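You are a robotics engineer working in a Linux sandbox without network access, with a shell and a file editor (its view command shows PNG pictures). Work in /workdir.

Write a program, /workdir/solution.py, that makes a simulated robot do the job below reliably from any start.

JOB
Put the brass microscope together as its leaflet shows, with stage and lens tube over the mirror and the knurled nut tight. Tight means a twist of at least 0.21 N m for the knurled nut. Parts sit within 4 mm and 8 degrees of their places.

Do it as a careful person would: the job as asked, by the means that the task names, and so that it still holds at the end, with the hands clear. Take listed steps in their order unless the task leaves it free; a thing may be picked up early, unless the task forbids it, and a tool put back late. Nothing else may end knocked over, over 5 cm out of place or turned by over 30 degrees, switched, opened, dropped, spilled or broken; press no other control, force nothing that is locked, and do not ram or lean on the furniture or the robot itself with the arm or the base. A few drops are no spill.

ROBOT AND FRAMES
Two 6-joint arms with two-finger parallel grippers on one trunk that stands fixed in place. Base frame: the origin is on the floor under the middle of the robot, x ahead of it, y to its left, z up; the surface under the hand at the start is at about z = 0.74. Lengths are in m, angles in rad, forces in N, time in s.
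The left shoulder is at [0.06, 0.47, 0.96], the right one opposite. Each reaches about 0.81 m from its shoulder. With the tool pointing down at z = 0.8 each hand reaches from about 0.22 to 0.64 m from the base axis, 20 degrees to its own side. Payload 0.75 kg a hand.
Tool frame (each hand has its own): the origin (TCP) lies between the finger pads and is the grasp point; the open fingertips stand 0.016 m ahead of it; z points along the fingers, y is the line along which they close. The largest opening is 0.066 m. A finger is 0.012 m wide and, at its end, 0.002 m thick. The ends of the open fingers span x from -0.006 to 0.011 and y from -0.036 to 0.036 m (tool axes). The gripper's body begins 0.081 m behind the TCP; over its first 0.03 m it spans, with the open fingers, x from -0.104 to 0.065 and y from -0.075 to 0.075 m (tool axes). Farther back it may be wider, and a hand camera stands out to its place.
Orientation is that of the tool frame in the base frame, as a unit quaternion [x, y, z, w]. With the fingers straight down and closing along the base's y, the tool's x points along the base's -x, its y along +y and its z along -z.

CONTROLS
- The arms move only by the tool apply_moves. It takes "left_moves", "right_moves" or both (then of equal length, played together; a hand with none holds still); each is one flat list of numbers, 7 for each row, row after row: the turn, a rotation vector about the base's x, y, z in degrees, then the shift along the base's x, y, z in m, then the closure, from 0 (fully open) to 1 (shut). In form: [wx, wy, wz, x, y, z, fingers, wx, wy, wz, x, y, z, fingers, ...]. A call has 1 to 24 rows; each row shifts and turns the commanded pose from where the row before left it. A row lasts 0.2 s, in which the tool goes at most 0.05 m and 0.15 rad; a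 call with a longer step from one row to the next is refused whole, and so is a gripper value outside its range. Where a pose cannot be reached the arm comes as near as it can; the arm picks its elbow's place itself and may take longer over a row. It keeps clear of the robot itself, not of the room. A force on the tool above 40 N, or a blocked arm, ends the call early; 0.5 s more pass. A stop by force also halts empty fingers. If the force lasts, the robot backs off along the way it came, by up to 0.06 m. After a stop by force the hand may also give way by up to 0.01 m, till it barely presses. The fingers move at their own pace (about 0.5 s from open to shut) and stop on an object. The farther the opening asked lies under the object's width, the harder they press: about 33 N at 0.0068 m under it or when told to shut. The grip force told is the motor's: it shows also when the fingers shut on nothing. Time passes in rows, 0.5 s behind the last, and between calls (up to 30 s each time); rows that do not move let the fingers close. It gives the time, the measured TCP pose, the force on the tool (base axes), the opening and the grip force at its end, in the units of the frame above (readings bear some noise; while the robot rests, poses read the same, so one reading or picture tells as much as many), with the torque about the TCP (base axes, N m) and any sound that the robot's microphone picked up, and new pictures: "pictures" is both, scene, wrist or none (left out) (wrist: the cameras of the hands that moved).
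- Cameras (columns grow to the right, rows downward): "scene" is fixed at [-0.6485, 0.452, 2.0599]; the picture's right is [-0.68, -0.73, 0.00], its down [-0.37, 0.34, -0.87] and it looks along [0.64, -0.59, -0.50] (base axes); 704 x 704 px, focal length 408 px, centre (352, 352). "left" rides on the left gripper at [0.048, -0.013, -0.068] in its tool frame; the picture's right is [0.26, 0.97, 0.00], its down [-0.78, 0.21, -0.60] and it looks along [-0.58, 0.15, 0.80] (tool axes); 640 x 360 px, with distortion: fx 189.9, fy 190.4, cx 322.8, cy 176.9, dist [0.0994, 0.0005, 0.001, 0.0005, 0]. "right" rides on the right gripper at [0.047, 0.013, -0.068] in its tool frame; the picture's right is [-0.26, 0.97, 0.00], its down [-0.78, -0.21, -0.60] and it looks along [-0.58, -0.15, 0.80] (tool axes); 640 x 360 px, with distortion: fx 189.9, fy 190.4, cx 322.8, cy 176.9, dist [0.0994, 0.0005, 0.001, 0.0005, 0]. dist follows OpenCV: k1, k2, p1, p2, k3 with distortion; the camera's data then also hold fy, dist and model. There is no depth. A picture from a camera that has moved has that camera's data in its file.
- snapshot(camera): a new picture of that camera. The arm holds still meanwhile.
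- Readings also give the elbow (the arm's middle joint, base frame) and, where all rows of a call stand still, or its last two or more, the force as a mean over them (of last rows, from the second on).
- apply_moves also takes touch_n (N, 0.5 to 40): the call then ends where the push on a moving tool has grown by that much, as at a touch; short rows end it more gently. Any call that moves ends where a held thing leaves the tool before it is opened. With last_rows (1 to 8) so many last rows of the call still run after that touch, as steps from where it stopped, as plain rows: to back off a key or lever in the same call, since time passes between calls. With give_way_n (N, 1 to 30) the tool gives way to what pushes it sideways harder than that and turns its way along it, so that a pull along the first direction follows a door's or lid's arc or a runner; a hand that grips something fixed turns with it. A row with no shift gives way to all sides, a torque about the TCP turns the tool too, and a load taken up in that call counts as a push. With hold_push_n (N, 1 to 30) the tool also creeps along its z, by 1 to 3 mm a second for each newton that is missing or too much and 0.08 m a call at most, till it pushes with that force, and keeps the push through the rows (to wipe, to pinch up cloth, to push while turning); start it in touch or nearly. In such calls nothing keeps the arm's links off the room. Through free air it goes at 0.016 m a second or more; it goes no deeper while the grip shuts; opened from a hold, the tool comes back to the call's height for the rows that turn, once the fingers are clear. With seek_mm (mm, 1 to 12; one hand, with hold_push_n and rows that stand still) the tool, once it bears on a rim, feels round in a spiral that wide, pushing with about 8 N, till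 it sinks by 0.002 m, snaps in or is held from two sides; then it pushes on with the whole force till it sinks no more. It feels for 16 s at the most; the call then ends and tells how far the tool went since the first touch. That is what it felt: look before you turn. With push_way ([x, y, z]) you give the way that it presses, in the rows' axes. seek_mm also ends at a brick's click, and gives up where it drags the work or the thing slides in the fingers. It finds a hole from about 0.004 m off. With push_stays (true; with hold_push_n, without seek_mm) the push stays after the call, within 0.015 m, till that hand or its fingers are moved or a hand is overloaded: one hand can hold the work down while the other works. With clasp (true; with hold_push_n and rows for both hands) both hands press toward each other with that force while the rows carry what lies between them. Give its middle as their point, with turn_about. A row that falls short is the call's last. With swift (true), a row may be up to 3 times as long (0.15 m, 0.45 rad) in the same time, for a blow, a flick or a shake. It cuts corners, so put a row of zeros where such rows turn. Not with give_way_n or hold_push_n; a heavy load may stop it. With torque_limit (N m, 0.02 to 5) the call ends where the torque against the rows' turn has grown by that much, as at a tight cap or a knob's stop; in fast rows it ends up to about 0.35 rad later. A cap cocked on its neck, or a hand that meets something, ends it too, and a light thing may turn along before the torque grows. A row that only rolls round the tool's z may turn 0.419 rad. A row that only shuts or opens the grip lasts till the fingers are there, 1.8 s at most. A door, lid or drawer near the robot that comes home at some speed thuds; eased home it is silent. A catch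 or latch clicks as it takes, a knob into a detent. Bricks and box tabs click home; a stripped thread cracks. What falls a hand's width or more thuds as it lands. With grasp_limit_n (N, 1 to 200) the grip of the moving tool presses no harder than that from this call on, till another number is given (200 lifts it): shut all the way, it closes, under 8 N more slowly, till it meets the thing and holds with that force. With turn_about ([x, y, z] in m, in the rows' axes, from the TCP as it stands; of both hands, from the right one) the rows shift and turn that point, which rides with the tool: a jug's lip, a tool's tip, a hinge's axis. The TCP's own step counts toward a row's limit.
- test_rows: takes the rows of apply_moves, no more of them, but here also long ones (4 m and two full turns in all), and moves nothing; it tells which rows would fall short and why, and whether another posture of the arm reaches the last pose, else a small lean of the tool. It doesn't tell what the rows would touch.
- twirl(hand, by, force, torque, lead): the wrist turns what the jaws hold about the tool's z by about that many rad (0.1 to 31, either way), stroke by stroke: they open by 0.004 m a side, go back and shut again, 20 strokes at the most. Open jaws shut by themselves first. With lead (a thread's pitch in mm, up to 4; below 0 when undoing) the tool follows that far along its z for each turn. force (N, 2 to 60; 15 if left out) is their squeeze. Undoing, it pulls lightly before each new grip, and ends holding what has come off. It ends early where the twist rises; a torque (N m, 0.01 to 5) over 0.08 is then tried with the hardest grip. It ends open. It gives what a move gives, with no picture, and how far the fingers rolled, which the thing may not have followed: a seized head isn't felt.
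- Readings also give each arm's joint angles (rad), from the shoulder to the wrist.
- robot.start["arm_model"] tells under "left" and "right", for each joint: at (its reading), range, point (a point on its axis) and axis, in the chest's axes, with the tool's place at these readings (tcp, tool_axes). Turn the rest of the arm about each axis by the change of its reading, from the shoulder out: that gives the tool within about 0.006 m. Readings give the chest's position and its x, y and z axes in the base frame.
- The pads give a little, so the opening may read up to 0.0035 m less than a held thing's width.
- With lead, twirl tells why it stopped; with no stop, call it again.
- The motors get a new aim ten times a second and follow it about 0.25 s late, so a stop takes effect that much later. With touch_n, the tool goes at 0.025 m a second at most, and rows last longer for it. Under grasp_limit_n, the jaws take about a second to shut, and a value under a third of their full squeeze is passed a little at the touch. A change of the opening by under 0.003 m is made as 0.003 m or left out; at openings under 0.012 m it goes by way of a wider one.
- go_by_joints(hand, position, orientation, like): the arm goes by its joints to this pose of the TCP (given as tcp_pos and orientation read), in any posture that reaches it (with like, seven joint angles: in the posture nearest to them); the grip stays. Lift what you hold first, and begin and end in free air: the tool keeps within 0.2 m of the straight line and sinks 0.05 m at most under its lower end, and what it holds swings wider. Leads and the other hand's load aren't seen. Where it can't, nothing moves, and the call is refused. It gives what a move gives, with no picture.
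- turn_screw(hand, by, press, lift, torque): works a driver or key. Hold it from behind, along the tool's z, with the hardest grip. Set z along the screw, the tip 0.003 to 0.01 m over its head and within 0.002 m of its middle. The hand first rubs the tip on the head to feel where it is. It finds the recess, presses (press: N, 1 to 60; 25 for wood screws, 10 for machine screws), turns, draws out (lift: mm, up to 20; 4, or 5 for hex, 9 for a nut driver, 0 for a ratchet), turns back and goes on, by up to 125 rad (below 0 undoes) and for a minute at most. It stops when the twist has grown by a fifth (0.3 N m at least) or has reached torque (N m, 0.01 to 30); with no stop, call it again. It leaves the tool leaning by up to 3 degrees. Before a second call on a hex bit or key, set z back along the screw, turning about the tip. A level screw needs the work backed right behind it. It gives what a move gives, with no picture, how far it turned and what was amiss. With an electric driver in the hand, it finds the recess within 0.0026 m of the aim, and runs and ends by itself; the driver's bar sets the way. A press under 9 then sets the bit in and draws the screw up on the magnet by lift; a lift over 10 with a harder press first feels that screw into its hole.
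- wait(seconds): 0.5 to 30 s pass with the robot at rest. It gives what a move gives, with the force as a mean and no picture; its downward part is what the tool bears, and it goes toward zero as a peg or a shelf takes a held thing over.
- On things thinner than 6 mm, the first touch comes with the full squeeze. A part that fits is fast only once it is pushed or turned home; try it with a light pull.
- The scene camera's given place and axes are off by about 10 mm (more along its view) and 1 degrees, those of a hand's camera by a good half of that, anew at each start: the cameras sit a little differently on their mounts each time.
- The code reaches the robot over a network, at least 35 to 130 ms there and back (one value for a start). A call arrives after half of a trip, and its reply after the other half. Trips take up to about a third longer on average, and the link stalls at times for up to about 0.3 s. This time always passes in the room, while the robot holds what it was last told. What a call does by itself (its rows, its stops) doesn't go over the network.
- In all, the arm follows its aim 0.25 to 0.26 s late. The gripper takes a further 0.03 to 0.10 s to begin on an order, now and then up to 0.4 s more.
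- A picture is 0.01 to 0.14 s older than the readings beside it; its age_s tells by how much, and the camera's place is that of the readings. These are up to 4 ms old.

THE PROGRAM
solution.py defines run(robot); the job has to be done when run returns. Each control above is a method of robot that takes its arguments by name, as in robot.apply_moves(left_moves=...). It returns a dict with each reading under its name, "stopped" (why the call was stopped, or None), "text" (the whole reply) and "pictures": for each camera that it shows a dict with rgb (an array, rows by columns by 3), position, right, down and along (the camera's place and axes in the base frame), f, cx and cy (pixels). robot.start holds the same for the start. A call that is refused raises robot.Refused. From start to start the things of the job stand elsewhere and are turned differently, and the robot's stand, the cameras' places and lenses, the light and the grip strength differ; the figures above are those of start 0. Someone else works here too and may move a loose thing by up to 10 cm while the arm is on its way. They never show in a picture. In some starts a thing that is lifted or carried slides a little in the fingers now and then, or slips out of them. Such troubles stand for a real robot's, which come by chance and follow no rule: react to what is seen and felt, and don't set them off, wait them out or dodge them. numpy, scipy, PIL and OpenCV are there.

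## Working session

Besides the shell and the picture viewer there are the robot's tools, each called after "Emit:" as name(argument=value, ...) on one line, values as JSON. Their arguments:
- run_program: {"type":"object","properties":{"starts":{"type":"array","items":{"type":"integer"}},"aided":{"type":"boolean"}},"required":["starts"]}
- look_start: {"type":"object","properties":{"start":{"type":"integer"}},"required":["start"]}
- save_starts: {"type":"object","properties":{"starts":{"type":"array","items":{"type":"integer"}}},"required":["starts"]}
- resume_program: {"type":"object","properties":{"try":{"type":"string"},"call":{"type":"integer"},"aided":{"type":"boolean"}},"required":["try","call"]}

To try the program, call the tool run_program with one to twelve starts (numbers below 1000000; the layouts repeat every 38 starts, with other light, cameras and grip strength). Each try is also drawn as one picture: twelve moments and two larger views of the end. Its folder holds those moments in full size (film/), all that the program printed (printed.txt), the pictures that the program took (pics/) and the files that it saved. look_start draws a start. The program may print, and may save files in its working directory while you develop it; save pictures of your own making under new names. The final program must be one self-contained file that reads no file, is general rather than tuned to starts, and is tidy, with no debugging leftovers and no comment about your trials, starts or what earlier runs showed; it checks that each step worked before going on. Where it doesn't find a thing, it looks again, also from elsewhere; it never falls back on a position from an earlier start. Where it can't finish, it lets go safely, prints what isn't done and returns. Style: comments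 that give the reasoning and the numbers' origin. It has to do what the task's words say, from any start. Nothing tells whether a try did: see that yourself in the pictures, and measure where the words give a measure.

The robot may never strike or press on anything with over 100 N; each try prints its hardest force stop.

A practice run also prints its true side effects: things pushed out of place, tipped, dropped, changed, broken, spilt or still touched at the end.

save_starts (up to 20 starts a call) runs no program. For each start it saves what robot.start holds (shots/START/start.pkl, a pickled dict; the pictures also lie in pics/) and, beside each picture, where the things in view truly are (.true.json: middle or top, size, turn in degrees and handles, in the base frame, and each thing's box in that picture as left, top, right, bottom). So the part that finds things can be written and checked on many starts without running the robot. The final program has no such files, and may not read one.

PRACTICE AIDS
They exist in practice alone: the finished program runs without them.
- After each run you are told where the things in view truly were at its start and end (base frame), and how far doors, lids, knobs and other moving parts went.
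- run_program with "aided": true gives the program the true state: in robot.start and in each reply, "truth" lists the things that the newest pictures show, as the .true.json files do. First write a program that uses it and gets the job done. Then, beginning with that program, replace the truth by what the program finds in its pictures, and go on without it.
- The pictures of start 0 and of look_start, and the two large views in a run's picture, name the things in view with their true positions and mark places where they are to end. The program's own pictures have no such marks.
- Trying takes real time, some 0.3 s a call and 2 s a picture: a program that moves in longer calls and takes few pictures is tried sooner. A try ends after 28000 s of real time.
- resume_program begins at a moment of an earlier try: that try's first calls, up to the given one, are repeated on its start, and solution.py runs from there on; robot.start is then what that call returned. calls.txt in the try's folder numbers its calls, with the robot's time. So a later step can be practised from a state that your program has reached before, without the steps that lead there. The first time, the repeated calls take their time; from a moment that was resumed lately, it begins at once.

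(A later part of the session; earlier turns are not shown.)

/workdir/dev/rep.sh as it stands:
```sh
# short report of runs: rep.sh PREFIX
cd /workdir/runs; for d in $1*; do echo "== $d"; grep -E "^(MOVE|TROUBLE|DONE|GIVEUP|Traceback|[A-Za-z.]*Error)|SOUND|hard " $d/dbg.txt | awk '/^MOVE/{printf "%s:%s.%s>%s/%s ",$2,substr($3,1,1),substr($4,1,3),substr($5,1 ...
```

```bash
cd /workdir && cat src/b_solid.py src/c_view.py
```

```text
# ------------------------------------------------------------------ solids
WOOD, BRASS, BLACK, STEEL, RED, SHADE, ANY = range(7)


class Hull:
    """A convex shape: its planes, and its edges with the normals of the two faces at each."""

    def __init__(self, points):
        self.points = np.asarray(points, float)
        hull = ConvexHull(self.points)
        self.planes = hull.equations[np.unique(hull.equations.round(6), axis=0, return_index=True)[1]]
        face, side = np.nonzero(hull.neighbors > np.arange(len(hull.neighbors))[:, None])
        normals = np.stack([hull.equations[face, :3], hull.equations[hull.neighbors[face, side], :3]], 1)
        bend = (normals[:, 0] * normals[:, 1]).sum(1)
        real = bend < 1 - 1e-7
        self.ends = np.c_[hull.simplices[face, (side + 1) % 3], hull.simplices[face, (side + 2) % 3]][real]
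        self.normals = normals[real]
        self.sharp = bend[real] < np.cos(35 * DEG)
        self.triangles = self.points[hull.simplices]

    def contains(self, points):
        return (points @ self.planes[:, :3].T + self.planes[:, 3]).max(-1) < 1e-6

    def skin(self, spacing):
        """Points all over the surface."""
        points = []
        for a, b, c in self.triangles:
            n = int(max(norm(a - b), norm(b - c), norm(c - a)) / spacing) + 1
            i, j = np.nonzero(np.add.outer(np.arange(n + 1), np.arange(n + 1)) <= n)
            points.append(a + np.outer(i / n, b - a) + np.outer(j / n, c - a))
        return np.vstack(points)

    def span(self, origin, rays, margin=0.0):
        """Where each ray enters and leaves the shape, and the normals there."""
        slope = rays @ self.planes[:, :3].T
        slope[np.abs(slope) < 1e-9] = 1e-9
        t = (margin - self.planes[:, :3] @ origin - self.planes[:, 3]) / slope
        enter, leave = np.where(slope < 0, t, -np.inf), np.where(slope > 0, t, np.inf)
        return enter.max(1), leave.min(1), self.planes[enter.argmax(1), :3], self.planes[leave.argmin(1), :3]


class Solid:
    """A convex piece of one material, with a convex hole if it has one. Points are in mm."""

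    def __init__(self, stuff, points, hole=None):
        self.stuff = stuff
        self.hull = Hull(np.asarray(points) * MM)
        self.hole = None if hole is None else Hull(np.asarray(hole) * MM)
        self.middle = (self.hull.points.min(0) + self.hull.points.max(0)) / 2
        self.radius = norm(self.hull.points - self.middle).max()

    def contains(self, points):
        return self.hull.contains(points) & ~(self.hole.contains(points) if self.hole else np.False_)

    def skin(self, spacing):
        points = self.hull.skin(spacing)
        return points[~self.hole.contains(points)] if self.hole else points

    def cast(self, origin, rays):
        """For the unit rays that hit: their numbers, the distance, the normal and the material."""
        towards = self.middle - origin
        near = np.nonzero(towards @ towards - (rays @ towards) ** 2 < self.radius ** 2)[0]
        enter, leave, normal, _ = self.hull.span(origin, rays[near])
        stuff = np.full(len(near), self.stuff)
        if self.hole is not None:
            first, last, _, wall = self.hole.span(origin, rays[near], 1e-5)
            inside = (first < enter) & (last > enter)
            enter = np.where(inside, last, enter)
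            normal[inside], stuff[inside] = -wall[inside], SHADE
        hit = (enter < leave) & (enter > 0)
        return near[hit], enter[hit], normal[hit], stuff[hit]


class Body:
    """Solids that move as one, for keeping clear of things. Holes count as filled."""

    def __init__(self, solids):
        self.planes = np.vstack([solid.hull.planes for solid in solids])
        self.firsts = np.cumsum([0] + [len(solid.hull.planes) for solid in solids[:-1]])
        self.corners = np.vstack([solid.hull.points for solid in solids])
        self.middle = (self.corners.min(0) + self.corners.max(0)) / 2
        self.radius = norm(self.corners - self.middle).max()

    def distance(self, points, place=np.eye(4)):
        """At least how far each point lies outside, with the body at this place."""
        planes = self.planes @ inv(place)
        return np.maximum.reduceat(planes[:, :3] @ points.T + planes[:, 3:], self.firsts).min(0)


def box(x, y, z):
    return np.array([(a, b, c) for a in x for b in y for c in z], float)


def slab(x, y, height, top, bottom, corner):
    """A box on the table with rounded edges; the last three numbers are their radii."""
    steps = np.linspace(0, np.pi / 2, 4)
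    points = []
    for radius, level, way in ((top, height - top, 1), (bottom, bottom, -1)):
        for rise in steps:
            bend = corner * np.cos(rise) + 0.01
            for angle in steps:
                dx, dy = radius * (1 - np.cos(rise)) + bend * (1 - np.array([np.cos(angle), np.sin(angle)]))
                points.append(box((x[0] + dx, x[1] - dx), (y[0] + dy, y[1] - dy), [level + way * radius * np.sin(rise)]))
    return np.vstack(points)


def lathe(*profile, x=0.0):
    """A round shape about an upright axis at x, from (diameter, height) pairs."""
    angle = np.arange(24) * np.pi / 12
    # 0.503: a polygon of 24 sides with the circle's mean radius.
    return np.vstack([np.c_[x + 0.503 * d * np.cos(angle), 0.503 * d * np.sin(angle), np.full(24, z)]
                      for d, z in profile])


def drum(diameter, low, high, x=0.0):
    return lathe((diameter, low), (diameter, high), x=x)


def square(side, low, high):
    return box((-side / 2, side / 2), (-side / 2, side / 2), (low, high))


def cast(things, rays):
    """What the camera's rays meet first among things, a list of (solids, pose in the camera)."""
    depth = np.full(len(rays), np.inf)
    normal = np.zeros((len(rays), 3))
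    stuff = np.full(len(rays), WOOD)
    owner = np.full(len(rays), -1)
    for number, (solids, place) in enumerate(things):
        origin, local = inv(place)[:3, 3], rays @ place[:3, :3]
        for solid in solids:
            which, far, facing, material = solid.cast(origin, local)
            first = far < depth[which]
            which = which[first]
            depth[which], stuff[which], owner[which] = far[first], material[first], number
            normal[which] = facing[first] @ place[:3, :3].T
    return depth, normal, stuff, owner


# ------------------------------------------------------------------ pictures
# How each material looks beside the table's wood, measured in pictures of the kit. All are logarithms:
# the brightness and its spread; the yellowness, its change with the brightness, and its spread; the
# redness and its spread.
LOOKS = np.float32([
    (-0.15, 0.35, 0.06, -0.28, 0.11, 0.005, 0.018),   # WOOD
    (-0.59, 0.45, 0.94, -0.40, 0.27, -0.106, 0.055),  # BRASS
    (-1.13, 0.38, -0.22, -0.31, 0.14, 0.044, 0.030),  # BLACK
    (-0.43, 0.55, -0.03, -0.35, 0.30, 0.018, 0.030),  # STEEL
    (-0.71, 0.32, 0.33, -0.59, 0.16, 0.242, 0.065),   # RED
    (-1.65, 0.55, 0.75, 0.60, 0.50, 0.050, 0.110),    # SHADE: the inside of a hole
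    (-0.50, 1.00, -0.10, 0.00, 0.60, 0.020, 0.100),   # ANY
])


class View:
    """One picture of a hand camera, with its lens model."""

    def __init__(self, picture):
        self.rgb = picture["rgb"]
        self.focal = np.array([picture["f"], picture.get("fy", picture["f"])])
        self.centre = np.array([picture["cx"], picture["cy"]]) - 0.2
        self.dist = np.asarray(picture.get("dist", np.zeros(5)), float)
        self.size = np.array(self.rgb.shape[1::-1])
        self.hidden = np.zeros(self.rgb.shape[:2], np.uint8)
        self.wood = np.float32(self.wood_colour())
        red, green, blue = cv2.split(self.rgb / self.wood)
        self.shades = cv2.merge([(red + green + blue) / 3, red - blue])
        self.likeness = self.likeness_of(*(cv2.GaussianBlur(each, (0, 0), 0.7) + 0.08 for each in (red, green, blue)))

    def wood_colour(self):
        """The table is the commonest light orange colour in the picture."""
        rgb = self.rgb[::4, ::4].reshape(-1, 3).astype(np.float32) + 1
        warmth = np.log(rgb[:, 0] / rgb[:, 2])
        wood = (warmth > 0.3) & (warmth < 0.95) & (rgb[:, 1] > 70) & (rgb[:, 1] > 0.68 * rgb[:, 0])
        return np.median(rgb[wood], 0) if wood.sum() > 200 else np.array([190.0, 150.0, 105.0])

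    @staticmethod
    def likeness_of(red, green, blue):
        """For each material, how much likelier each pixel's colour is for it than for the average one."""
        bright, yellow = np.log((red + green + blue) / 3), np.log(red / blue)
        redness = np.log(red / green) - 0.35 * yellow
        level, level_sd, tint, slope, tint_sd, hue, hue_sd = LOOKS.T[..., None, None]
        odd = (((bright - level) / level_sd) ** 2 + ((yellow - tint - slope * (bright - level)) / tint_sd) ** 2
               + ((redness - hue) / hue_sd) ** 2)
        chance = (1 + odd / 8) ** -5 / (level_sd * tint_sd * hue_sd)  # with long tails, for glints and shadows
        return chance / chance.mean(0)

    def project(self, points):
        k1, k2, p1, p2, k3 = self.dist
        x, y = (points[..., i] / np.maximum(points[..., 2], 1e-3) for i in (0, 1))
        r2 = np.minimum(x * x + y * y, 9.0)
        grow = 1 + r2 * (k1 + r2 * (k2 + r2 * k3))
        bent = np.stack([x * grow + 2 * p1 * x * y + p2 * (r2 + 2 * x * x),
                         y * grow + 2 * p2 * x * y + p1 * (r2 + 2 * y * y)], -1)
        return bent * self.focal + self.centre

    def rays(self, pixels):
        flat = (np.asarray(pixels, float) - self.centre) / self.focal
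        guess = np.c_[flat / np.sqrt(1 + self.dist[0] * (flat ** 2).sum(1, keepdims=True)), np.ones(len(flat))]
        for _ in range(5):
            slope = 1 + 2.5 * self.dist[0] * (guess[:, :2] ** 2).sum(1, keepdims=True)
            guess[:, :2] += (pixels - self.project(guess)) / self.focal / slope
        return guess / norm(guess)[:, None]

    def inside(self, pixels, margin=2):
        return ((pixels > margin) & (pixels < self.size - 1 - margin)).all(-1)

    def spots(self, pixels):
        """The nearest pixels' rows and columns."""
        spot = np.clip(np.rint(pixels), 0, self.size - 1).astype(int)
        return spot[..., 1], spot[..., 0]

    def free(self, pixels):
        """Whether these pixels lie in the picture and clear of the fingers."""
        return self.inside(pixels) & (self.hidden[self.spots(pixels)] == 0)

    def sample(self, pixels):
        pixels = np.ascontiguousarray(pixels, np.float32)
        return cv2.remap(self.shades, pixels, None, cv2.INTER_CUBIC, borderMode=cv2.BORDER_REPLICATE)

    def cover(self, solids, place):
        """The mask of the pixels that these solids cover."""
        mask = np.zeros_like(self.hidden)
        for solid in solids:
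            ends = apply(place, solid.hull.points)[solid.hull.ends]
            along = np.linspace(0, 1, 6)[:, None, None]
            points = (ends[:, 0] * along + ends[:, 1] * (1 - along)).reshape(-1, 3)
            points = points[points[:, 2] > 2 * MM]
            if len(points) > 2:
                # Straight lines bend in the picture, so take the outline before the lens.
                ring = cv2.convexHull(np.float32(points[:, :2] / points[:, 2:]))[:, 0]
                ring = np.linspace(ring, np.roll(ring, -1, 0), 16, axis=1).reshape(-1, 2)
                outline = self.project(np.c_[np.clip(ring, -20, 20), np.ones(len(ring))])
                cv2.fillPoly(mask, [np.rint(outline).astype(np.int32)], 1)
        return mask


class Outline:
    """Points on those edges of a model that should show in a view, about `spacing` pixels apart."""

    def __init__(self, view, solids, place, others=(), on_table=None, spacing=2.0):
        eye = inv(place)[:3, 3]
        starts, ends = [], []
        for solid in solids:
            for is_hole, hull in enumerate((solid.hull, solid.hole)):
                if hull is not None:
                    a, b = hull.points[hull.ends[:, 0]], hull.points[hull.ends[:, 1]]
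                    front = np.einsum("ijk,ik->ij", hull.normals, eye - a) > 0
                    shows = hull.sharp if is_hole else (front[:, 0] != front[:, 1]) | (front.all(1) & hull.sharp)
                    starts.append(a[shows])
                    ends.append(b[shows])
        starts, ends = np.vstack(starts), np.vstack(ends)
        # Fine steps along every edge first, then thinned to an even spacing in the picture.
        count = np.ceil(norm(ends - starts) / (0.6 * MM)).astype(int)
        edge = np.repeat(np.arange(len(count)), count)
        part = (np.arange(len(edge)) - (np.cumsum(count) - count)[edge] + 0.5) / count[edge]
        step = (ends - starts)[edge] / count[edge, None]
        points = starts[edge] + (ends - starts)[edge] * part[:, None]
        seen = apply(place, points)
        pixels = view.project(seen)
        tangent = view.project(apply(place, points + step)) - pixels
        shown = (seen[:, 2] > 10 * MM) & view.inside(pixels) & (norm(tangent) > 1e-3)
        keep = np.nonzero(np.diff(np.cumsum(norm(tangent) * shown) // spacing, prepend=0) > 0)[0]
        self.whole = len(keep)
        keep = keep[view.free(pixels[keep])]
        pixels, tangent = pixels[keep], tangent[keep] / norm(tangent[keep])[:, None]
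        across = np.c_[-tangent[:, 1], tangent[:, 0]]
        # One ray at the edge tells whether it is in sight, one to each side what meets there.
        rays = view.rays(np.vstack([pixels, pixels - across, pixels + across]))
        depth, normal, stuff, owner = (a.reshape(3, len(keep), *a.shape[1:])
                                       for a in cast([(solids, place), *others], rays))
        stuff[(owner < 0) & ~on_table(rays).reshape(3, -1)] = ANY
        far = norm(seen[keep])
        clear = (depth[0] > far - 0.7 * MM) & ~((owner[1:] > 0) & (depth[1:] < far - 2 * MM)).any(0)
        with np.errstate(invalid="ignore"):
            jump = np.abs(depth[1] - depth[2]) > 4 * MM + 0.03 * far
        crease = ((normal[1] * normal[2]).sum(1) < 0.8) | jump
        differs = stuff[1] != stuff[2]
        good = clear & (differs | crease) & (owner[1:] == 0).any(0)
        self.points, self.pixels, self.across = points[keep][good], pixels[good], across[good]
        self.stuff = stuff[1:, good]
        # An edge within one material often doesn't show at all.
        self.weight = np.where(differs[good], 1.0, 0.4)

    def __len__(self):
        return len(self.points)

    def slopes(self, view, place):
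        """How far each point moves across its edge (pixels) for a change of the pose."""
        moves = np.concatenate([np.cross(np.eye(3)[:, None], self.points), np.tile(np.eye(3)[:, None], (1, len(self), 1))])
        moved = view.project(apply(place, self.points + 1e-5 * moves)) - self.pixels
        return (moved * self.across).sum(-1).T / 1e-5

    def find_edges(self, view, reach, most=5):
        """The best edges in the picture across each point: their offsets, and 0..1 for how well they match."""
        offsets = np.arange(-reach - 3, reach + 3.1, 0.5)
        line = self.pixels[:, None] + offsets[:, None] * self.across[:, None]
        along = self.across[:, None, ::-1] * (1, -1)
        shades = sum(view.sample(line + side * along) for side in (-0.8, 0, 0.8)) / 3
        slope = ndimage.gaussian_filter1d(shades, 1.2, axis=1, order=1) * 2
        strength = np.hypot(slope[..., 0], 1.5 * slope[..., 1])
        faint = 0.02 + 0.045 * shades[..., 0]  # about what grain and the wood's figure give
        before, after = np.roll(strength, 1, 1), np.roll(strength, -1, 1)
        peak = (strength > before) & (strength >= after) & (np.abs(offsets) <= reach) & view.free(line)
        match = peak * strength ** 2 / (strength ** 2 + faint ** 2)
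        for stuff, samples in zip(self.stuff, (4, -4)):
            # Two pixels to each side the colour should be that of the material there.
            likeness = np.roll(view.likeness[(stuff[:, None], *view.spots(line))], samples, 1)
            match = match * np.where(stuff[:, None] == ANY, 1, np.minimum(1, 2.5 * likeness + 0.15))
        exact = offsets + 0.25 * (after - before) / np.maximum(2 * strength - before - after, 1e-9)
        best = np.argsort(-match, 1)[:, :most]
        match = np.take_along_axis(match, best, 1)
        return np.where(match > 0, np.take_along_axis(exact, best, 1), 0), match


class Fit:
    """A model's pose in a camera from the edges in the picture, searched round a guess.

    `information` is what the picture alone tells about the pose, `score` the
    share of the outline that lies on matching edges."""
    STRAY = 0.06  # the weight of "this edge isn't there"

    def __init__(self, view, solids, guess, covariance, others, on_table, rounds=3):
        self.place, self.score, self.count, self.whole = guess, 0.0, 0, 0
        self.information = np.zeros((6, 6))
        prior = np.linalg.inv(covariance)
        for number in range(rounds):
            outline = Outline(view, solids, self.place, others, on_table)
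            if len(outline) < 12:
                self.score = 0.0
                return
            slopes = outline.slopes(view, self.place)
            doubt = np.sqrt(np.einsum("ij,jk,ik->i", slopes, covariance, slopes))
            reach = int(np.clip(2.5 * np.percentile(doubt, 80) + 2, 4, 30 if number == 0 else 8 // number))
            self.offsets, self.match = outline.find_edges(view, reach)
            self.slopes = slopes
            self.outline = outline #DBG
            # The model's own error, in pixels; it counts when the thing is near.
            self.blur = 0.2 * MM * norm(slopes[:, 3:])[:, None]
            # Errors of the model repeat along an edge: at most about 60 points count as independent.
            self.share = outline.weight / max(2.0, outline.weight.sum() / 60)
            pull = change_from(self.place, guess)
            starts = self.search(covariance, reach) if number == 0 else [np.zeros(6)]
            widths = (2.0, 1.4, 1.0, 0.7) if number == 0 else (1.0, 0.7, 0.5, 0.5)
            step = max((self.climb(start, widths, prior, pull) for start in starts), key=lambda c: c[0])[1]
            self.place = changed(self.place, step)
        self.miss = self.offsets - (slopes @ step)[:, None]
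        belief = self.belief(self.miss, 0.5).sum(1)
        self.information = (slopes.T * (belief * self.share / (0.5 ** 2 + self.blur[:, 0] ** 2))) @ slopes
        self.hits = (np.minimum(2 * self.match, 1) * np.exp(-0.5 * self.miss ** 2 / (0.9 ** 2 + 3 * self.blur ** 2))).max(1)
        self.score = np.average(self.hits, weights=outline.weight ** 2)
        self.count, self.whole = len(outline), outline.whole
        self.step = change_from(guess, self.place)
        self.pull = (self.information + prior) @ self.step
        self.surprise = self.step @ prior @ self.step

    def near(self, miss, width):
        return self.match * np.exp(-0.5 * miss ** 2 / (width ** 2 + self.blur ** 2))

    def belief(self, miss, width):
        near = self.near(miss, width)
        return near / (near.sum(1, keepdims=True) + self.STRAY)

    def search(self, covariance, reach):
        """Try many poses from the guess's spread, and return a few good ones that differ."""
        grid = np.arange(-reach - 1, reach + 1.1, 0.5)
        width = max(1.2, reach / 10)
        near = (self.match[..., None] * np.exp(-0.5 * ((self.offsets[..., None] - grid) / width) ** 2)).sum(1)
        gain = np.log1p(near / self.STRAY) * self.share[:, None]
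        gain[:, [0, -1]] = 0
        draws = np.random.default_rng(0).normal(size=(2000, 6)) * 1.2
        steps = draws @ np.linalg.cholesky(covariance).T
        moves = steps @ self.slopes.T
        cells = np.clip(np.rint((moves - grid[0]) * 2), 0, len(grid) - 1).astype(int)
        value = gain[np.arange(len(gain)), cells].sum(1) - 0.5 * (draws ** 2).sum(1)
        starts = [np.zeros(6)]
        for _ in range(4):
            best = value.argmax()
            starts.append(steps[best])
            value[np.abs(moves - moves[best]).mean(1) < width] = -np.inf
        return starts

    def climb(self, step, widths, prior, pull):
        for width in np.repeat(widths, 2):
            belief = self.belief(self.offsets - (self.slopes @ step)[:, None], width)
            weighted = self.slopes.T * self.share / (width ** 2 + self.blur[:, 0] ** 2)
            step = np.linalg.solve((weighted * belief.sum(1)) @ self.slopes + prior,
                                   weighted @ (belief * self.offsets).sum(1) + prior @ pull)
        miss = self.offsets - (self.slopes @ step)[:, None]
        near = self.near(miss, widths[-1]).sum(1)
        return self.share @ np.log1p(near / self.STRAY) - 0.5 * (step - pull) @ prior @ (step - pull), step
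```

```bash
cd /workdir && cp -r src dev/src_v8 && sh dev/rep.sh 029; echo; cat dev/calls.py dev/track.py dev/over.py; ls runs | tail -14; ls runs/029_start18; df -h . | tail -1
```

```text
== 029_start0
44:l.foo>t/15 80:l.mir>s/40 130:l.sta>s/0 187:l.col>s/5 
  TROUBLE 204 the fingers didn't get round the column [column [0.401, 0.186, 0.757] 155 t0]
224:l.col>s/5 290:l.arm>s/5 350:l.nut>s/40 723:l.tub>s/35 
  TROUBLE 748 the arm isn't where it was [arm [0.506, 0.194, 0.868] -89 t0]
763:l.tub>s/35 811:l.eye>s/30 
  DONE 863 cpu 64.191513066
== 029_start11
43:r.arm>t/40 76:l.foo>t/10 107:l.mir>s/15 156:l.sta>s/5 
  TROUBLE 159 the stage isn't where it was [stage [0.466, 0.277, 0.749] -101 t0]
171:l.sta>s/5 231:l.col>s/5 286:l.arm>s/5 333:l.nut>s/5 709:l.tub>s/35 760:l.eye>s/25 
  DONE 812 cpu 64.75202539
== 029_start15
43:l.nut>t/0 
  TROUBLE 46 the nut isn't where it was [nut [0.304, -0.062, 0.747] -68 t0]
60:l.foo>t/25 96:l.foo>t/5 150:r.mir>s/15 192:l.sta>s/15 257:l.col>s/10 310:l.arm>s/0 360:r.nut>s/15 709:r.tub>s/30 765:r.eye>s/5 
  DONE 814 cpu 71.564757011
== 029_start16
42:l.foo>t/25 78:l.foo>t/10 121:r.mir>s/15 165:l.sta>s/5 230:r.col>s/15 286:l.arm>s/0 338:r.nut>s/15 672:l.tub>s/35 724:r.eye>s/30 
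  TROUBLE 741 the fingers didn't get round the eyepiece [eyepiece [0.603, -0.095, 0.757] -10 t0]

  TROUBLE 742 the right arm didn't reach a pose on its way
766:r.eye>s/30 
  TROUBLE 805 the tube isn't where it was [tube [0.319, 0.021, 0.879] -1 t0]

  TROUBLE 820 the block no longer shows where it was [block [0.468, -0.129, 0.757] -67 t0]
833:r.eye>s/30 872:l.eye>s/35 
  TROUBLE 875 the eyepiece isn't where it was [eyepiece [0.281, 0.034, 0.752] -63 t77]
889:l.eye>s/35 
  TROUBLE 901 the fingers missed the eyepiece [eyepiece [0.287, 0.009, 0.752] 72 t77]
920:r.eye>s/30 
  TROUBLE 945 the fingers didn't get round the eyepiece [eyepiece [0.287, 0.011, 0.752] 62 t77]
970:l.eye>s/40 
  TROUBLE 983 the eyepiece slipped out of the fingers [eyepiece [0.285, 0.013, 0.752] 50 t77]
1003:r.eye>s/55 
  TROUBLE 1011 the right hand was stopped: stopped in row 2 (right hand): the force on the tool passed its limit at 41 N (the readings are from after the stop); the commanded pose is now the measured one
1017:l.eye>s/40 
  TROUBLE 1026 the left hand was stopped: stopped in row 2 (left hand): the force on the tool passed its limit at 40 N (the readings are from after the stop); the commanded pose is now the measured one
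1032:l.eye>s/40 
  TROUBLE 1039 the left hand was stopped: stopped in row 3 (left hand): the force on the tool passed its limit at 40 N (the readings are from after the stop); the commanded pose is now the measured one

  GIVEUP no hand can bring the eyepiece to its place ['eyepiece'] True
== 029_start17
41:l.foo>t/5 89:r.mir>s/25 138:l.sta>s/0 
  TROUBLE 157 the stage slipped out of the fingers [stage [0.333, 0.3, 0.749] -40 t0]
== 029_start18
67:l.foo>t/15 
  TROUBLE 112 the left hand was stopped: stopped in row 14 (left hand): the arm was blocked; the commanded pose is now the measured one
121:r.mir>s/15 167:l.sta>s/5 226:l.col>s/25 
  TROUBLE 245 the column slipped out of the fingers [column [0.606, 0.11, 0.752] -56 t90]

  GIVEUP no hand can bring the column to its place ['column', 'arm', 'nut', 'tube', 'eyepiece'] False
== 029_start19
91:r.mir>b/35 119:l.mir>s/25 165:l.sta>s/0 224:l.col>s/25 278:l.arm>s/25 337:r.nut>t/25 375:l.nut>s/10 
  TROUBLE 392 the nut slipped out of the fingers [nut [0.391, 0.017, 0.747] 34 t0]
412:l.nut>s/10 769:l.tub>s/0 822:l.eye>s/10 871:l.eye>s/0 
  DONE 904 cpu 112.022944581
== 029_start20
43:l.foo>t/40 96:r.mir>s/15 148:l.sta>s/0 
  TROUBLE 152 the stage isn't where it was [stage [0.346, 0.247, 0.749] -120 t0]
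164:l.sta>s/0 224:r.col>s/25 278:l.arm>t/25 318:l.arm>s/0 368:r.nut>s/20 745:r.tub>s/20 797:r.eye>s/35 
  DONE 859 cpu 66.34355263900001
== 029_start21
43:l.eye>t/30 
  TROUBLE 46 the eyepiece isn't where it was [eyepiece [0.62, 0.004, 0.752] -180 t77]
60:l.foo>t/45 102:r.mir>s/20 
  TROUBLE 105 the mirror isn't where it was [mirror [0.394, -0.185, 0.784] -75 t0]
119:r.mir>s/20 170:l.sta>s/5 253:l.col>s/15 310:r.arm>s/45 
  TROUBLE 342 the foot isn't where it was [foot [0.429, 0.081, 0.814] -61 t0]
358:r.arm>s/45 
  TROUBLE 410 the arm didn't go in
416:r.arm>s/45 
  TROUBLE 468 the arm didn't go in

  TROUBLE 474 the arm no longer shows where it was [arm [0.429, 0.094, 0.941] -60 t1]

  GIVEUP the arm can't be found ['arm', 'nut', 'tube', 'eyepiece'] False
== 029_start32
42:l.tub>t/10 80:l.foo>t/50 113:l.arm>t/0 152:l.foo>t/35 199:r.mir>s/20 247:l.sta>t/30 291:l.sta>s/20 346:r.col>s/35 399:l.arm>s/5 447:l.nut>s/10 847:l.tub>s/5 897:r.eye>s/45 
  DONE 964 cpu 61.533151348000004
== 029_start7
44:r.foo>t/25 80:r.mir>s/15 124:r.sta>t/30 164:r.sta>s/0 216:r.col>s/0 266:l.arm>t/20 309:r.arm>s/10 357:r.nut>s/0 675:r.tub>s/0 744:r.eye>s/5 
  DONE 792 cpu 62.073495795
== 029_start8
42:l.foo>t/15 78:l.mir>s/20 129:l.sta>s/0 188:r.col>s/55 
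  TROUBLE 265 the column didn't go in
271:r.col>s/55 306:l.arm>s/5 359:l.nut>s/35 747:r.tub>s/50 810:r.eye>s/50 865:l.eye>s/0 
  DONE 912 cpu 53.217158689

exec(open('/workdir/dev/env2.py').read())
L=load(sys.argv[1]); a,b=int(sys.argv[2]),int(sys.argv[3])
for h in SIDES:
    C=None
    for i,e,rows,q in commands(L,h):
        if rows: C=rows[-1]
        if not a<=i<=b or not rows: continue
        r=e[2]; T=ARMS[h].tool(q)
        print(h[0],i,len(rows),'p',(T[:3,3]*1000).round(1),'q',q.round(2),'lead',(difference(T,ARMS[h].tool(C))*U).round(1),'F',np.round(r[h+'_ft_force'],0),'tw %.2f'%(T[:3,2]@r[h+'_ft_torque']),'gap %.1f'%(r[h+'_finger_gap']*1000),'P' if r.get('pictures') else '',r.get('stopped') or '',r.get('sound') or r.get('sounds') or '')
# track.py run name [name..]: true yaw/centre changes and the believed heading
exec(open('/workdir/dev/env2.py').read())
run=sys.argv[1]; L=load(run); S={s[0]:s for s in pickle.load(open(glob.glob(f'/workdir/runs/{run}*/states.pkl')[0],'rb'))}
T={}; last=None
for i,e in enumerate(L):
    T.update({t['name']:t for t in e[2].get('truth',[])})
    if i not in S: continue
    cur=[]; txt=''
    for n in sys.argv[2:]:
        t=T.get(TN[n]); p=S[i][3].get(n)
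        if t is None or p is None: continue
        cur+= [t['yaw'],heading(p)/DEG+90,*np.multiply(t['centre'],500)]
        txt+=f" | {n} {t['centre']} yaw {t['yaw']:.0f} t{t['tilt']} bel {wrap(heading(p)+np.pi/2)/DEG:.1f}{'*' if n in S[i][5] else ''}"
    if last is None or len(last)!=len(cur) or np.abs(np.subtract(cur,last)).max()>1.9: print(i,e[3],S[i][1][0],txt); last=cur
# usage: over.py out cols scale x0 y0 x1 y1 run:call[r] ...   (fitted outline points: green hit, red miss)
exec(open('/workdir/dev/env2.py').read())
out,cols,scale=sys.argv[1],int(sys.argv[2]),float(sys.argv[3]); x0,y0,x1,y1=map(int,sys.argv[4:8]); ims=[]; cache={}
for a in sys.argv[8:]:
    run,a=a.split(':')
    if run not in cache: cache={run:(load(run),pickle.load(open(glob.glob(f'/workdir/runs/{run}*/fits.pkl')[0],'rb')))}
    L,F=cache[run]
    raw=a.endswith('r'); i=int(a.rstrip('r'))
    while not L[i][2].get('pictures'): i-=1
    for side,p in L[i][2]['pictures'].items():
        im=cv2.resize(p['rgb'][y0:y1,x0:x1,::-1],None,fx=scale,fy=scale,interpolation=cv2.INTER_CUBIC if scale>=1 else cv2.INTER_AREA); last={}
        for n,s,name,px,hit,score,sur,extra in F:
            if n==i and s==side and not extra: last[name]=(px,hit,score)
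        for name,(px,hit,score) in last.items():
            if not raw:
                for (u,v),h in zip(px,hit): cv2.circle(im,(int((u-x0+.5)*scale),int((v-y0+.5)*scale)),1 if scale>1.1 else 0,(0,255,0) if h>0.4 else (0,0,255),-1)
        cv2.putText(im,f'{run[-3:]} {i} {side[0]} {L[i][3]} '+' '.join(f'{n[:3]} {v[2]:.2f}' for n,v in last.items()),(3,14),0,0.45,(0,255,255),1); ims.append(im)
tile(ims,cols,out)
027_start8
028_start32
029_start0
029_start11
029_start15
029_start16
029_start17
029_start18
029_start19
029_start20
029_start21
029_start32
029_start7
029_start8
calls.txt
dbg.txt
film
film.png
fits.pkl
log.pkl
pics
printed.txt
solution.py
states.pkl
/dev/vda        252G  7.4G   74G  10% /
```

```bash
cd /workdir && export OMP_NUM_THREADS=1 OPENBLAS_NUM_THREADS=1; cat runs/029_start18/dbg.txt | cut -c1-220 | sed -n 1,200p | grep -v "^     " | head -60; python3 dev/calls.py 029_start18 100 118 | cut -c1-220; python3 dev/calls.py 029_start18 226 246 | cut -c1-220
```

```text
    cand 4 eyepiece 0.91 [562.1  167.32 740.  ] [0. 0. 1.] -35 0
    cand 4 eyepiece 0.91 [562.08 167.37 740.  ] [0. 0. 1.] 79 0
    cand 4 stage 0.91 [421.49 323.14 740.  ] [0. 0. 1.] -78 0
    cand 4 nut 0.88 [340.49 122.15 740.  ] [0. 0. 1.] -137 0
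    cand 4 arm 0.83 [577.68 227.29 740.  ] [0. 0. 1.] 94 0
    cand 4 column 0.81 [581.87  96.84 740.  ] [0. 0. 1.] 49 0
    cand 4 tube 0.68 [ 302.87 -155.58  740.  ] [0. 0. 1.] -17 0
    cand 4 tube 0.66 [ 304.55 -151.39  740.  ] [0. 0. 1.] 56 0
    cand 4 stage 0.63 [445.83 209.92 740.  ] [0. 0. 1.] 102 0
    cand 4 nut 0.62 [577.75 226.52 740.  ] [0. 0. 1.] -44 0.89
    cand 4 block 0.54 [633.81 -95.08 740.  ] [0. 0. 1.] 3 0
    cand 4 block 0.53 [579.84 -91.69 740.  ] [0. 0. 1.] 177 0
    cand 4 block 0.52 [633.25 -95.1  740.  ] [0. 0. 1.] -177 0
    cand 4 arm 0.48 [574.98 288.36 740.  ] [0. 0. 1.] -87 0
    cand 4 arm 0.45 [578.15 290.62 740.  ] [0. 0. 1.] -90 0
    cand 4 mirror 0.45 [576.35  93.94 740.  ] [0. 0. 1.] 133 0.41
    cand 4 tube 0.68 [ 302.87 -155.58  740.  ] [0. 0. 1.] -17 0
    cand 4 tube 0.66 [ 304.55 -151.39  740.  ] [0. 0. 1.] 56 0
    cand 4 block 0.54 [633.81 -95.08 740.  ] [0. 0. 1.] 3 0
    cand 4 block 0.53 [579.84 -91.69 740.  ] [0. 0. 1.] 177 0
    cand 4 block 0.52 [633.25 -95.1  740.  ] [0. 0. 1.] -177 0
    cand 10 block 0.90 [580.16 -97.57 740.  ] [0. 0. 1.] -177 0
    cand 10 block 0.90 [580.35 -97.91 740.  ] [0. 0. 1.] -177 0
    cand 10 block 0.89 [580.05 -97.93 740.  ] [0. 0. 1.] -177 0
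    cand 10 block 0.83 [580.21 -97.59 740.  ] [0. 0. 1.] 3 0
    cand 10 block 0.83 [580.   -97.59 740.  ] [0. 0. 1.] 3 0
    cand 10 block 0.54 [633.81 -95.08 740.  ] [0. 0. 1.] 3 0
    cand 10 block 0.53 [579.93 -91.54 740.  ] [0. 0. 1.] 177 0
    cand 10 block 0.53 [579.84 -91.69 740.  ] [0. 0. 1.] 177 0
    cand 10 block 0.53 [636.98 -94.71 740.  ] [0. 0. 1.] 3 0
    cand 10 block 0.53 [638.47 -94.78 740.  ] [0. 0. 1.] -177 0
    cand 10 block 0.52 [631.89 -95.04 740.  ] [0. 0. 1.] 3 0
    cand 10 block 0.52 [633.25 -95.1  740.  ] [0. 0. 1.] -177 0
    cand 10 mirror 0.52 [576.85  99.19 740.  ] [0. 0. 1.] 4 0.44
    cand 10 block 0.51 [632.11 -95.07 740.  ] [0. 0. 1.] -177 0
    cand 10 block 0.51 [633.59 -95.08 740.  ] [0. 0. 1.] -177 0
    cand 10 block 0.49 [637.63 -94.54 740.  ] [0. 0. 1.] 3 0
    cand 10 block 0.47 [602.09 -96.6  740.  ] [0. 0. 1.] -177 0
    cand 10 block 0.45 [605.68 -96.55 740.  ] [0. 0. 1.] 3 0
    cand 4 mirror 0.66 [ 523.   -101.02  761.39] [-0.    0.02  1.  ] -162 0.11
    cand 4 mirror 0.65 [ 523.53 -101.32  762.47] [-0.01  0.03  1.  ] -162 0.11
    cand 4 mirror 0.63 [ 523.18 -101.04  762.11] [-0.01  0.02  1.  ] -162 0.11
    cand 4 mirror 0.62 [ 523.86 -102.4   760.32] [-0.01  0.08  1.  ] -160 0.12
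    cand 4 mirror 0.52 [ 523.08 -101.27  760.73] [-0.01 -0.03  1.  ] 17 0.12
    cand 4 mirror 0.51 [ 523.64 -101.25  761.83] [-0.02 -0.02  1.  ] -173 0.11
    cand 4 mirror 0.50 [ 523.83 -100.8   761.05] [ 0.02 -0.02  1.  ] 18 0.12
    cand 4 mirror 0.50 [ 524.38 -100.95  761.96] [ 0.03 -0.03  1.  ] 15 0.11
    cand 4 mirror 0.46 [579.94 103.04 740.  ] [0. 0. 1.] -29 0.47
    cand 4 mirror 0.66 [ 523.   -101.02  761.39] [-0.    0.02  1.  ] -162 0.11
    cand 4 mirror 0.65 [ 523.53 -101.32  762.47] [-0.01  0.03  1.  ] -162 0.11
    cand 4 mirror 0.63 [ 523.18 -101.04  762.11] [-0.01  0.02  1.  ] -162 0.11
    cand 4 mirror 0.62 [ 523.86 -102.4   760.32] [-0.01  0.08  1.  ] -160 0.12
    cand 4 mirror 0.52 [ 523.08 -101.27  760.73] [-0.01 -0.03  1.  ] 17 0.12
    cand 4 mirror 0.51 [ 523.64 -101.25  761.83] [-0.02 -0.02  1.  ] -173 0.11
    cand 4 mirror 0.50 [ 523.83 -100.8   761.05] [ 0.02 -0.02  1.  ] 18 0.12
    cand 4 mirror 0.50 [ 524.38 -100.95  761.96] [ 0.03 -0.03  1.  ] 15 0.11
    cand 4 mirror 0.46 [579.94 103.04 740.  ] [0. 0. 1.] -29 0.47
MOVE 67 left foot table lean 15 [   0.   -0.   30. -120.  -60.    0.]
   drag 90 left 108.2 gone 26.2 crept 0.9 force 11 [foot [0.438, 0.072, 0.814] -84 t0]
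   drag 93 left 91.4 gone 17.1 crept 1.1 force 11 [foot [0.423, 0.063, 0.814] -78 t0]
l 100 8 p [415.1  37.6 825.7] q [ 0.89  0.67  1.4  -0.04  0.76 -0.11] lead [ 0.4 -2.8  2.1 25.3 10.8  5.3] F [-13.   4.   6.] tw -0.17 gap 12.6   
l 101 1 p [415.2  37.6 825.7] q [ 0.89  0.67  1.4  -0.04  0.76 -0.11] lead [ 0.4 -2.8  2.1 25.2 10.8  5.3] F [-12.   5.   6.] tw -0.17 gap 12.6 P  
l 102 15 p [394.4  26.1 826.2] q [ 0.95  0.66  1.41 -0.12  0.76  0.06] lead [ -0.4  -0.3  -2.9 -31.  -26.    3.9] F [9. 4. 3.] tw 0.12 gap 13.2   
l 103 7 p [393.2  26.5 826. ] q [ 0.96  0.66  1.42 -0.13  0.75  0.07] lead [ 0.5 -2.6  1.9 26.4 10.4  5.5] F [-7. -1.  6.] tw -0.18 gap 13.0   
l 104 1 p [393.2  26.5 826. ] q [ 0.96  0.66  1.42 -0.13  0.75  0.07] lead [ 0.5 -2.6  1.9 26.4 10.4  5.5] F [-7. -1.  6.] tw -0.15 gap 13.0 P  
l 105 12 p [390.4  25.4 827.4] q [ 0.97  0.66  1.42 -0.17  0.76  0.14] lead [ -0.4  -0.3  -3.3 -34.8 -30.6   4.2] F [ 4. 15.  6.] tw 0.15 gap 13.2   
l 106 8 p [391.2  26.6 826.9] q [ 0.97  0.65  1.42 -0.16  0.76  0.13] lead [ 0.4 -2.7  1.9 25.6  9.2  6. ] F [-9.  4.  2.] tw -0.08 gap 13.2   
l 107 1 p [391.3  26.6 826.8] q [ 0.97  0.65  1.42 -0.16  0.76  0.13] lead [ 0.6 -2.7  1.9 25.5  9.2  6.1] F [-9.  5.  1.] tw -0.16 gap 13.2 P  
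l 108 14 p [363.2   6.9 828.3] q [ 1.04  0.66  1.41 -0.18  0.78  0.19] lead [ -0.6  -0.8  -1.7 -20.6 -20.5   5. ] F [ 2. 11.  1.] tw -0.02 gap 13.0   
l 109 6 p [363.2   8.3 827.7] q [ 1.04  0.65  1.42 -0.18  0.78  0.19] lead [ 0.6 -2.8  1.6 25.5  7.8  6.7] F [-9.  2.  0.] tw -0.34 gap 13.0   
l 110 1 p [363.3   8.3 827.6] q [ 1.04  0.66  1.42 -0.18  0.78  0.19] lead [ 0.6 -2.7  1.7 25.4  7.8  6.8] F [-8.  4. -0.] tw -0.27 gap 13.0 P  
l 111 15 p [392.6  23.5 826.2] q [ 0.97  0.67  1.39 -0.17  0.78  0.19] lead [ 3.1 -3.6  5.9 67.5 51.4  3.3] F [ 4. -2.  1.] tw -0.02 gap 13.6  stopped in row 14 (left hand): the arm was blocked; the commanded pose is now
l 112 2 p [395.1  25.1 827.2] q [ 0.97  0.67  1.4  -0.19  0.78  0.19] lead [-0.4  0.7  0.3 -2.5 -1.6 -1. ] F [ 4. -3.  3.] tw 0.03 gap 27.2   
l 113 4 p [391.6  21.5 836.6] q [ 0.98  0.65  1.4  -0.18  0.79  0.19] lead [-0.9  0.1  0.7  2.8 -0.6  9.2] F [ 4. -6. -2.] tw 0.06 gap 27.6   
l 114 2 p [389.9  25.1 837.4] q [ 0.98  0.65  1.4  -0.18  0.81  0.18] lead [-1.6 -0.3  0.8  6.9 -1.5 12.3] F [ 1. -1. -3.] tw -0.02 gap 27.6   
l 115 2 p [393.1  25.  845. ] q [ 0.98  0.64  1.38 -0.18  0.83  0.18] lead [-1.8 -0.4  1.   7.3 -1.2 13. ] F [-0. -1. -3.] tw -0.02 gap 27.6   
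l 116 3 p [394.6  24.8 858. ] q [ 0.97  0.62  1.38 -0.17  0.84  0.16] lead [-1.1 -0.3  1.2  7.1 -0.7 11.8] F [ 1. -2. -3.] tw -0.04 gap 27.6   
l 117 4 p [395.9  25.8 875. ] q [ 0.97  0.6   1.35 -0.17  0.9   0.16] lead [-1.3 -0.5  1.   5.9 -0.9 14.2] F [ 0. -1. -3.] tw -0.02 gap 27.6   
l 118 5 p [397.6  26.4 896.2] q [ 0.97  0.57  1.32 -0.17  0.96  0.15] lead [-1.6 -0.3  0.7  3.5 -1.5 14.5] F [ 0.  0. -3.] tw -0.01 gap 27.6   
l 226 15 p [578.9  81.  818.5] q [ 0.63  0.91  1.01  0.05  0.73 -0.05] lead [ 0.3  0.8  0.3  2.1  2.9 -4.4] F [-0.  0.  2.] tw 0.01 gap 41.6   
l 227 1 p [578.8  81.1 818.2] q [ 0.63  0.91  1.02  0.06  0.73 -0.05] lead [ 0.4  0.7  0.3  2.2  2.8 -4.1] F [-0.  0.  2.] tw 0.00 gap 41.6 P  
l 228 2 p [578.5  81.1 809.7] q [ 0.63  0.92  1.02  0.06  0.71 -0.06] lead [ 0.4  1.   0.5  3.   3.6 -4.2] F [ 0. -2.  2.] tw -0.04 gap 41.6   
l 229 2 p [576.   82.8 798. ] q [ 0.63  0.94  1.02  0.06  0.72 -0.06] lead [-0.2  0.4  0.8  6.6  3.2 -1.1] F [-6.  4.  2.] tw 0.01 gap 41.6   
l 230 2 p [578.5  84.6 789.5] q [ 0.63  0.96  1.01  0.06  0.71 -0.06] lead [-0.4  0.1  1.   7.3  2.   0.8] F [-7.  6.  2.] tw 0.05 gap 41.6   
l 231 2 p [581.1  84.1 784.2] q [ 0.63  0.97  1.01  0.06  0.69 -0.06] lead [-0.4  0.5  0.9  6.4  2.4 -0.4] F [-6.  4.  2.] tw 0.04 gap 41.6   
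l 232 1 p [581.3  83.7 784.3] q [ 0.63  0.97  1.01  0.06  0.68 -0.06] lead [-0.3  0.5  0.9  6.2  2.8 -0.5] F [-4.  3.  2.] tw 0.05 gap 41.6 P  
l 233 2 p [581.7  83.2 777.5] q [ 0.63  0.98  1.01  0.06  0.67 -0.06] lead [-0.   0.8  0.7  5.6  3.7 -1.3] F [-4.  3.  2.] tw -0.03 gap 41.6   
l 234 2 p [579.2  85.3 768. ] q [ 0.62  1.    1.01  0.07  0.68 -0.07] lead [-0.3  0.2  0.8  7.5  2.5  0. ] F [-7.  4.  2.] tw -0.01 gap 41.6   
l 235 1 p [580.8  84.2 769. ] q [ 0.62  1.    1.    0.07  0.67 -0.06] lead [-0.3  0.3  0.8  7.1  2.9 -0.2] F [-5.  3.  1.] tw -0.06 gap 41.6   
l 236 2 p [583.   83.6 769.8] q [ 0.62  1.    1.    0.07  0.66 -0.06] lead [-0.   0.8  0.7  4.9  3.5 -1. ] F [-2.  1.  0.] tw -0.01 gap 23.8   
l 237 3 p [582.8  83.4 769.6] q [ 0.62  1.    1.    0.07  0.66 -0.07] lead [ 0.   0.6  0.7  5.1  3.7 -0.8] F [-2.  1.  1.] tw -0.01 gap 23.8   
l 238 1 p [582.8  83.5 769.5] q [ 0.62  1.    1.    0.07  0.66 -0.07] lead [ 0.   0.6  0.7  5.1  3.6 -0.7] F [-2.  2.  1.] tw -0.01 gap 23.8 P  
l 239 5 p [581.2  84.6 770.5] q [ 0.62  1.    1.    0.07  0.68 -0.07] lead [-1.3 -1.2  1.  10.4 -0.2 20.4] F [ 4. -3. -5.] tw 0.00 gap 23.8   
l 240 2 p [584.1  83.  781.9] q [ 0.62  0.98  1.    0.07  0.68 -0.06] lead [-1.2 -0.7  0.9  8.5  0.7 18.8] F [ 8. -6. -4.] tw 0.06 gap 23.8   
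l 241 2 p [584.4  83.1 790.1] q [ 0.62  0.97  1.    0.07  0.69 -0.06] lead [-1.  -0.3  0.9  7.1  1.1 17.3] F [ 8. -6. -4.] tw -0.00 gap 23.8   
l 242 2 p [580.8  84.7 793.9] q [ 0.62  0.96  1.    0.07  0.72 -0.06] lead [-1.3 -1.2  0.7  9.3 -0.1 23.4] F [ 1. -0. -4.] tw -0.05 gap 23.8   
l 243 4 p [582.   83.9 812.7] q [ 0.62  0.93  0.99  0.07  0.75 -0.06] lead [-1.3 -1.3  0.6  9.1  0.  23.5] F [ 0.  0. -3.] tw 0.02 gap 24.8   
l 244 1 p [582.2  83.  813.9] q [ 0.62  0.93  0.99  0.07  0.75 -0.06] lead [-1.  -1.3  0.6  8.9  0.9 22.3] F [ 4. -1. -1.] tw -0.00 gap 0.0 P stopped in row 1 (left hand): the held thing left the tool; the commanded pose
l 245 24 p [583.8 110.8 978.4] q [ 0.68  0.76  0.76 -0.29  1.19 -1.81] lead [ 0.1 -2.7  0.4 -3.6 -0.3 -4.6] F [-8.  7. -3.] tw -0.06 gap 65.6   
l 246 8 p [589.1 112.5 981.3] q [ 0.71  0.78  0.73 -0.39  1.21 -2.27] lead [-0.3 -3.1 -0.3 -4.5  0.1 -3.9] F [-1.  2. -0.] tw -0.05 gap 65.6   
```

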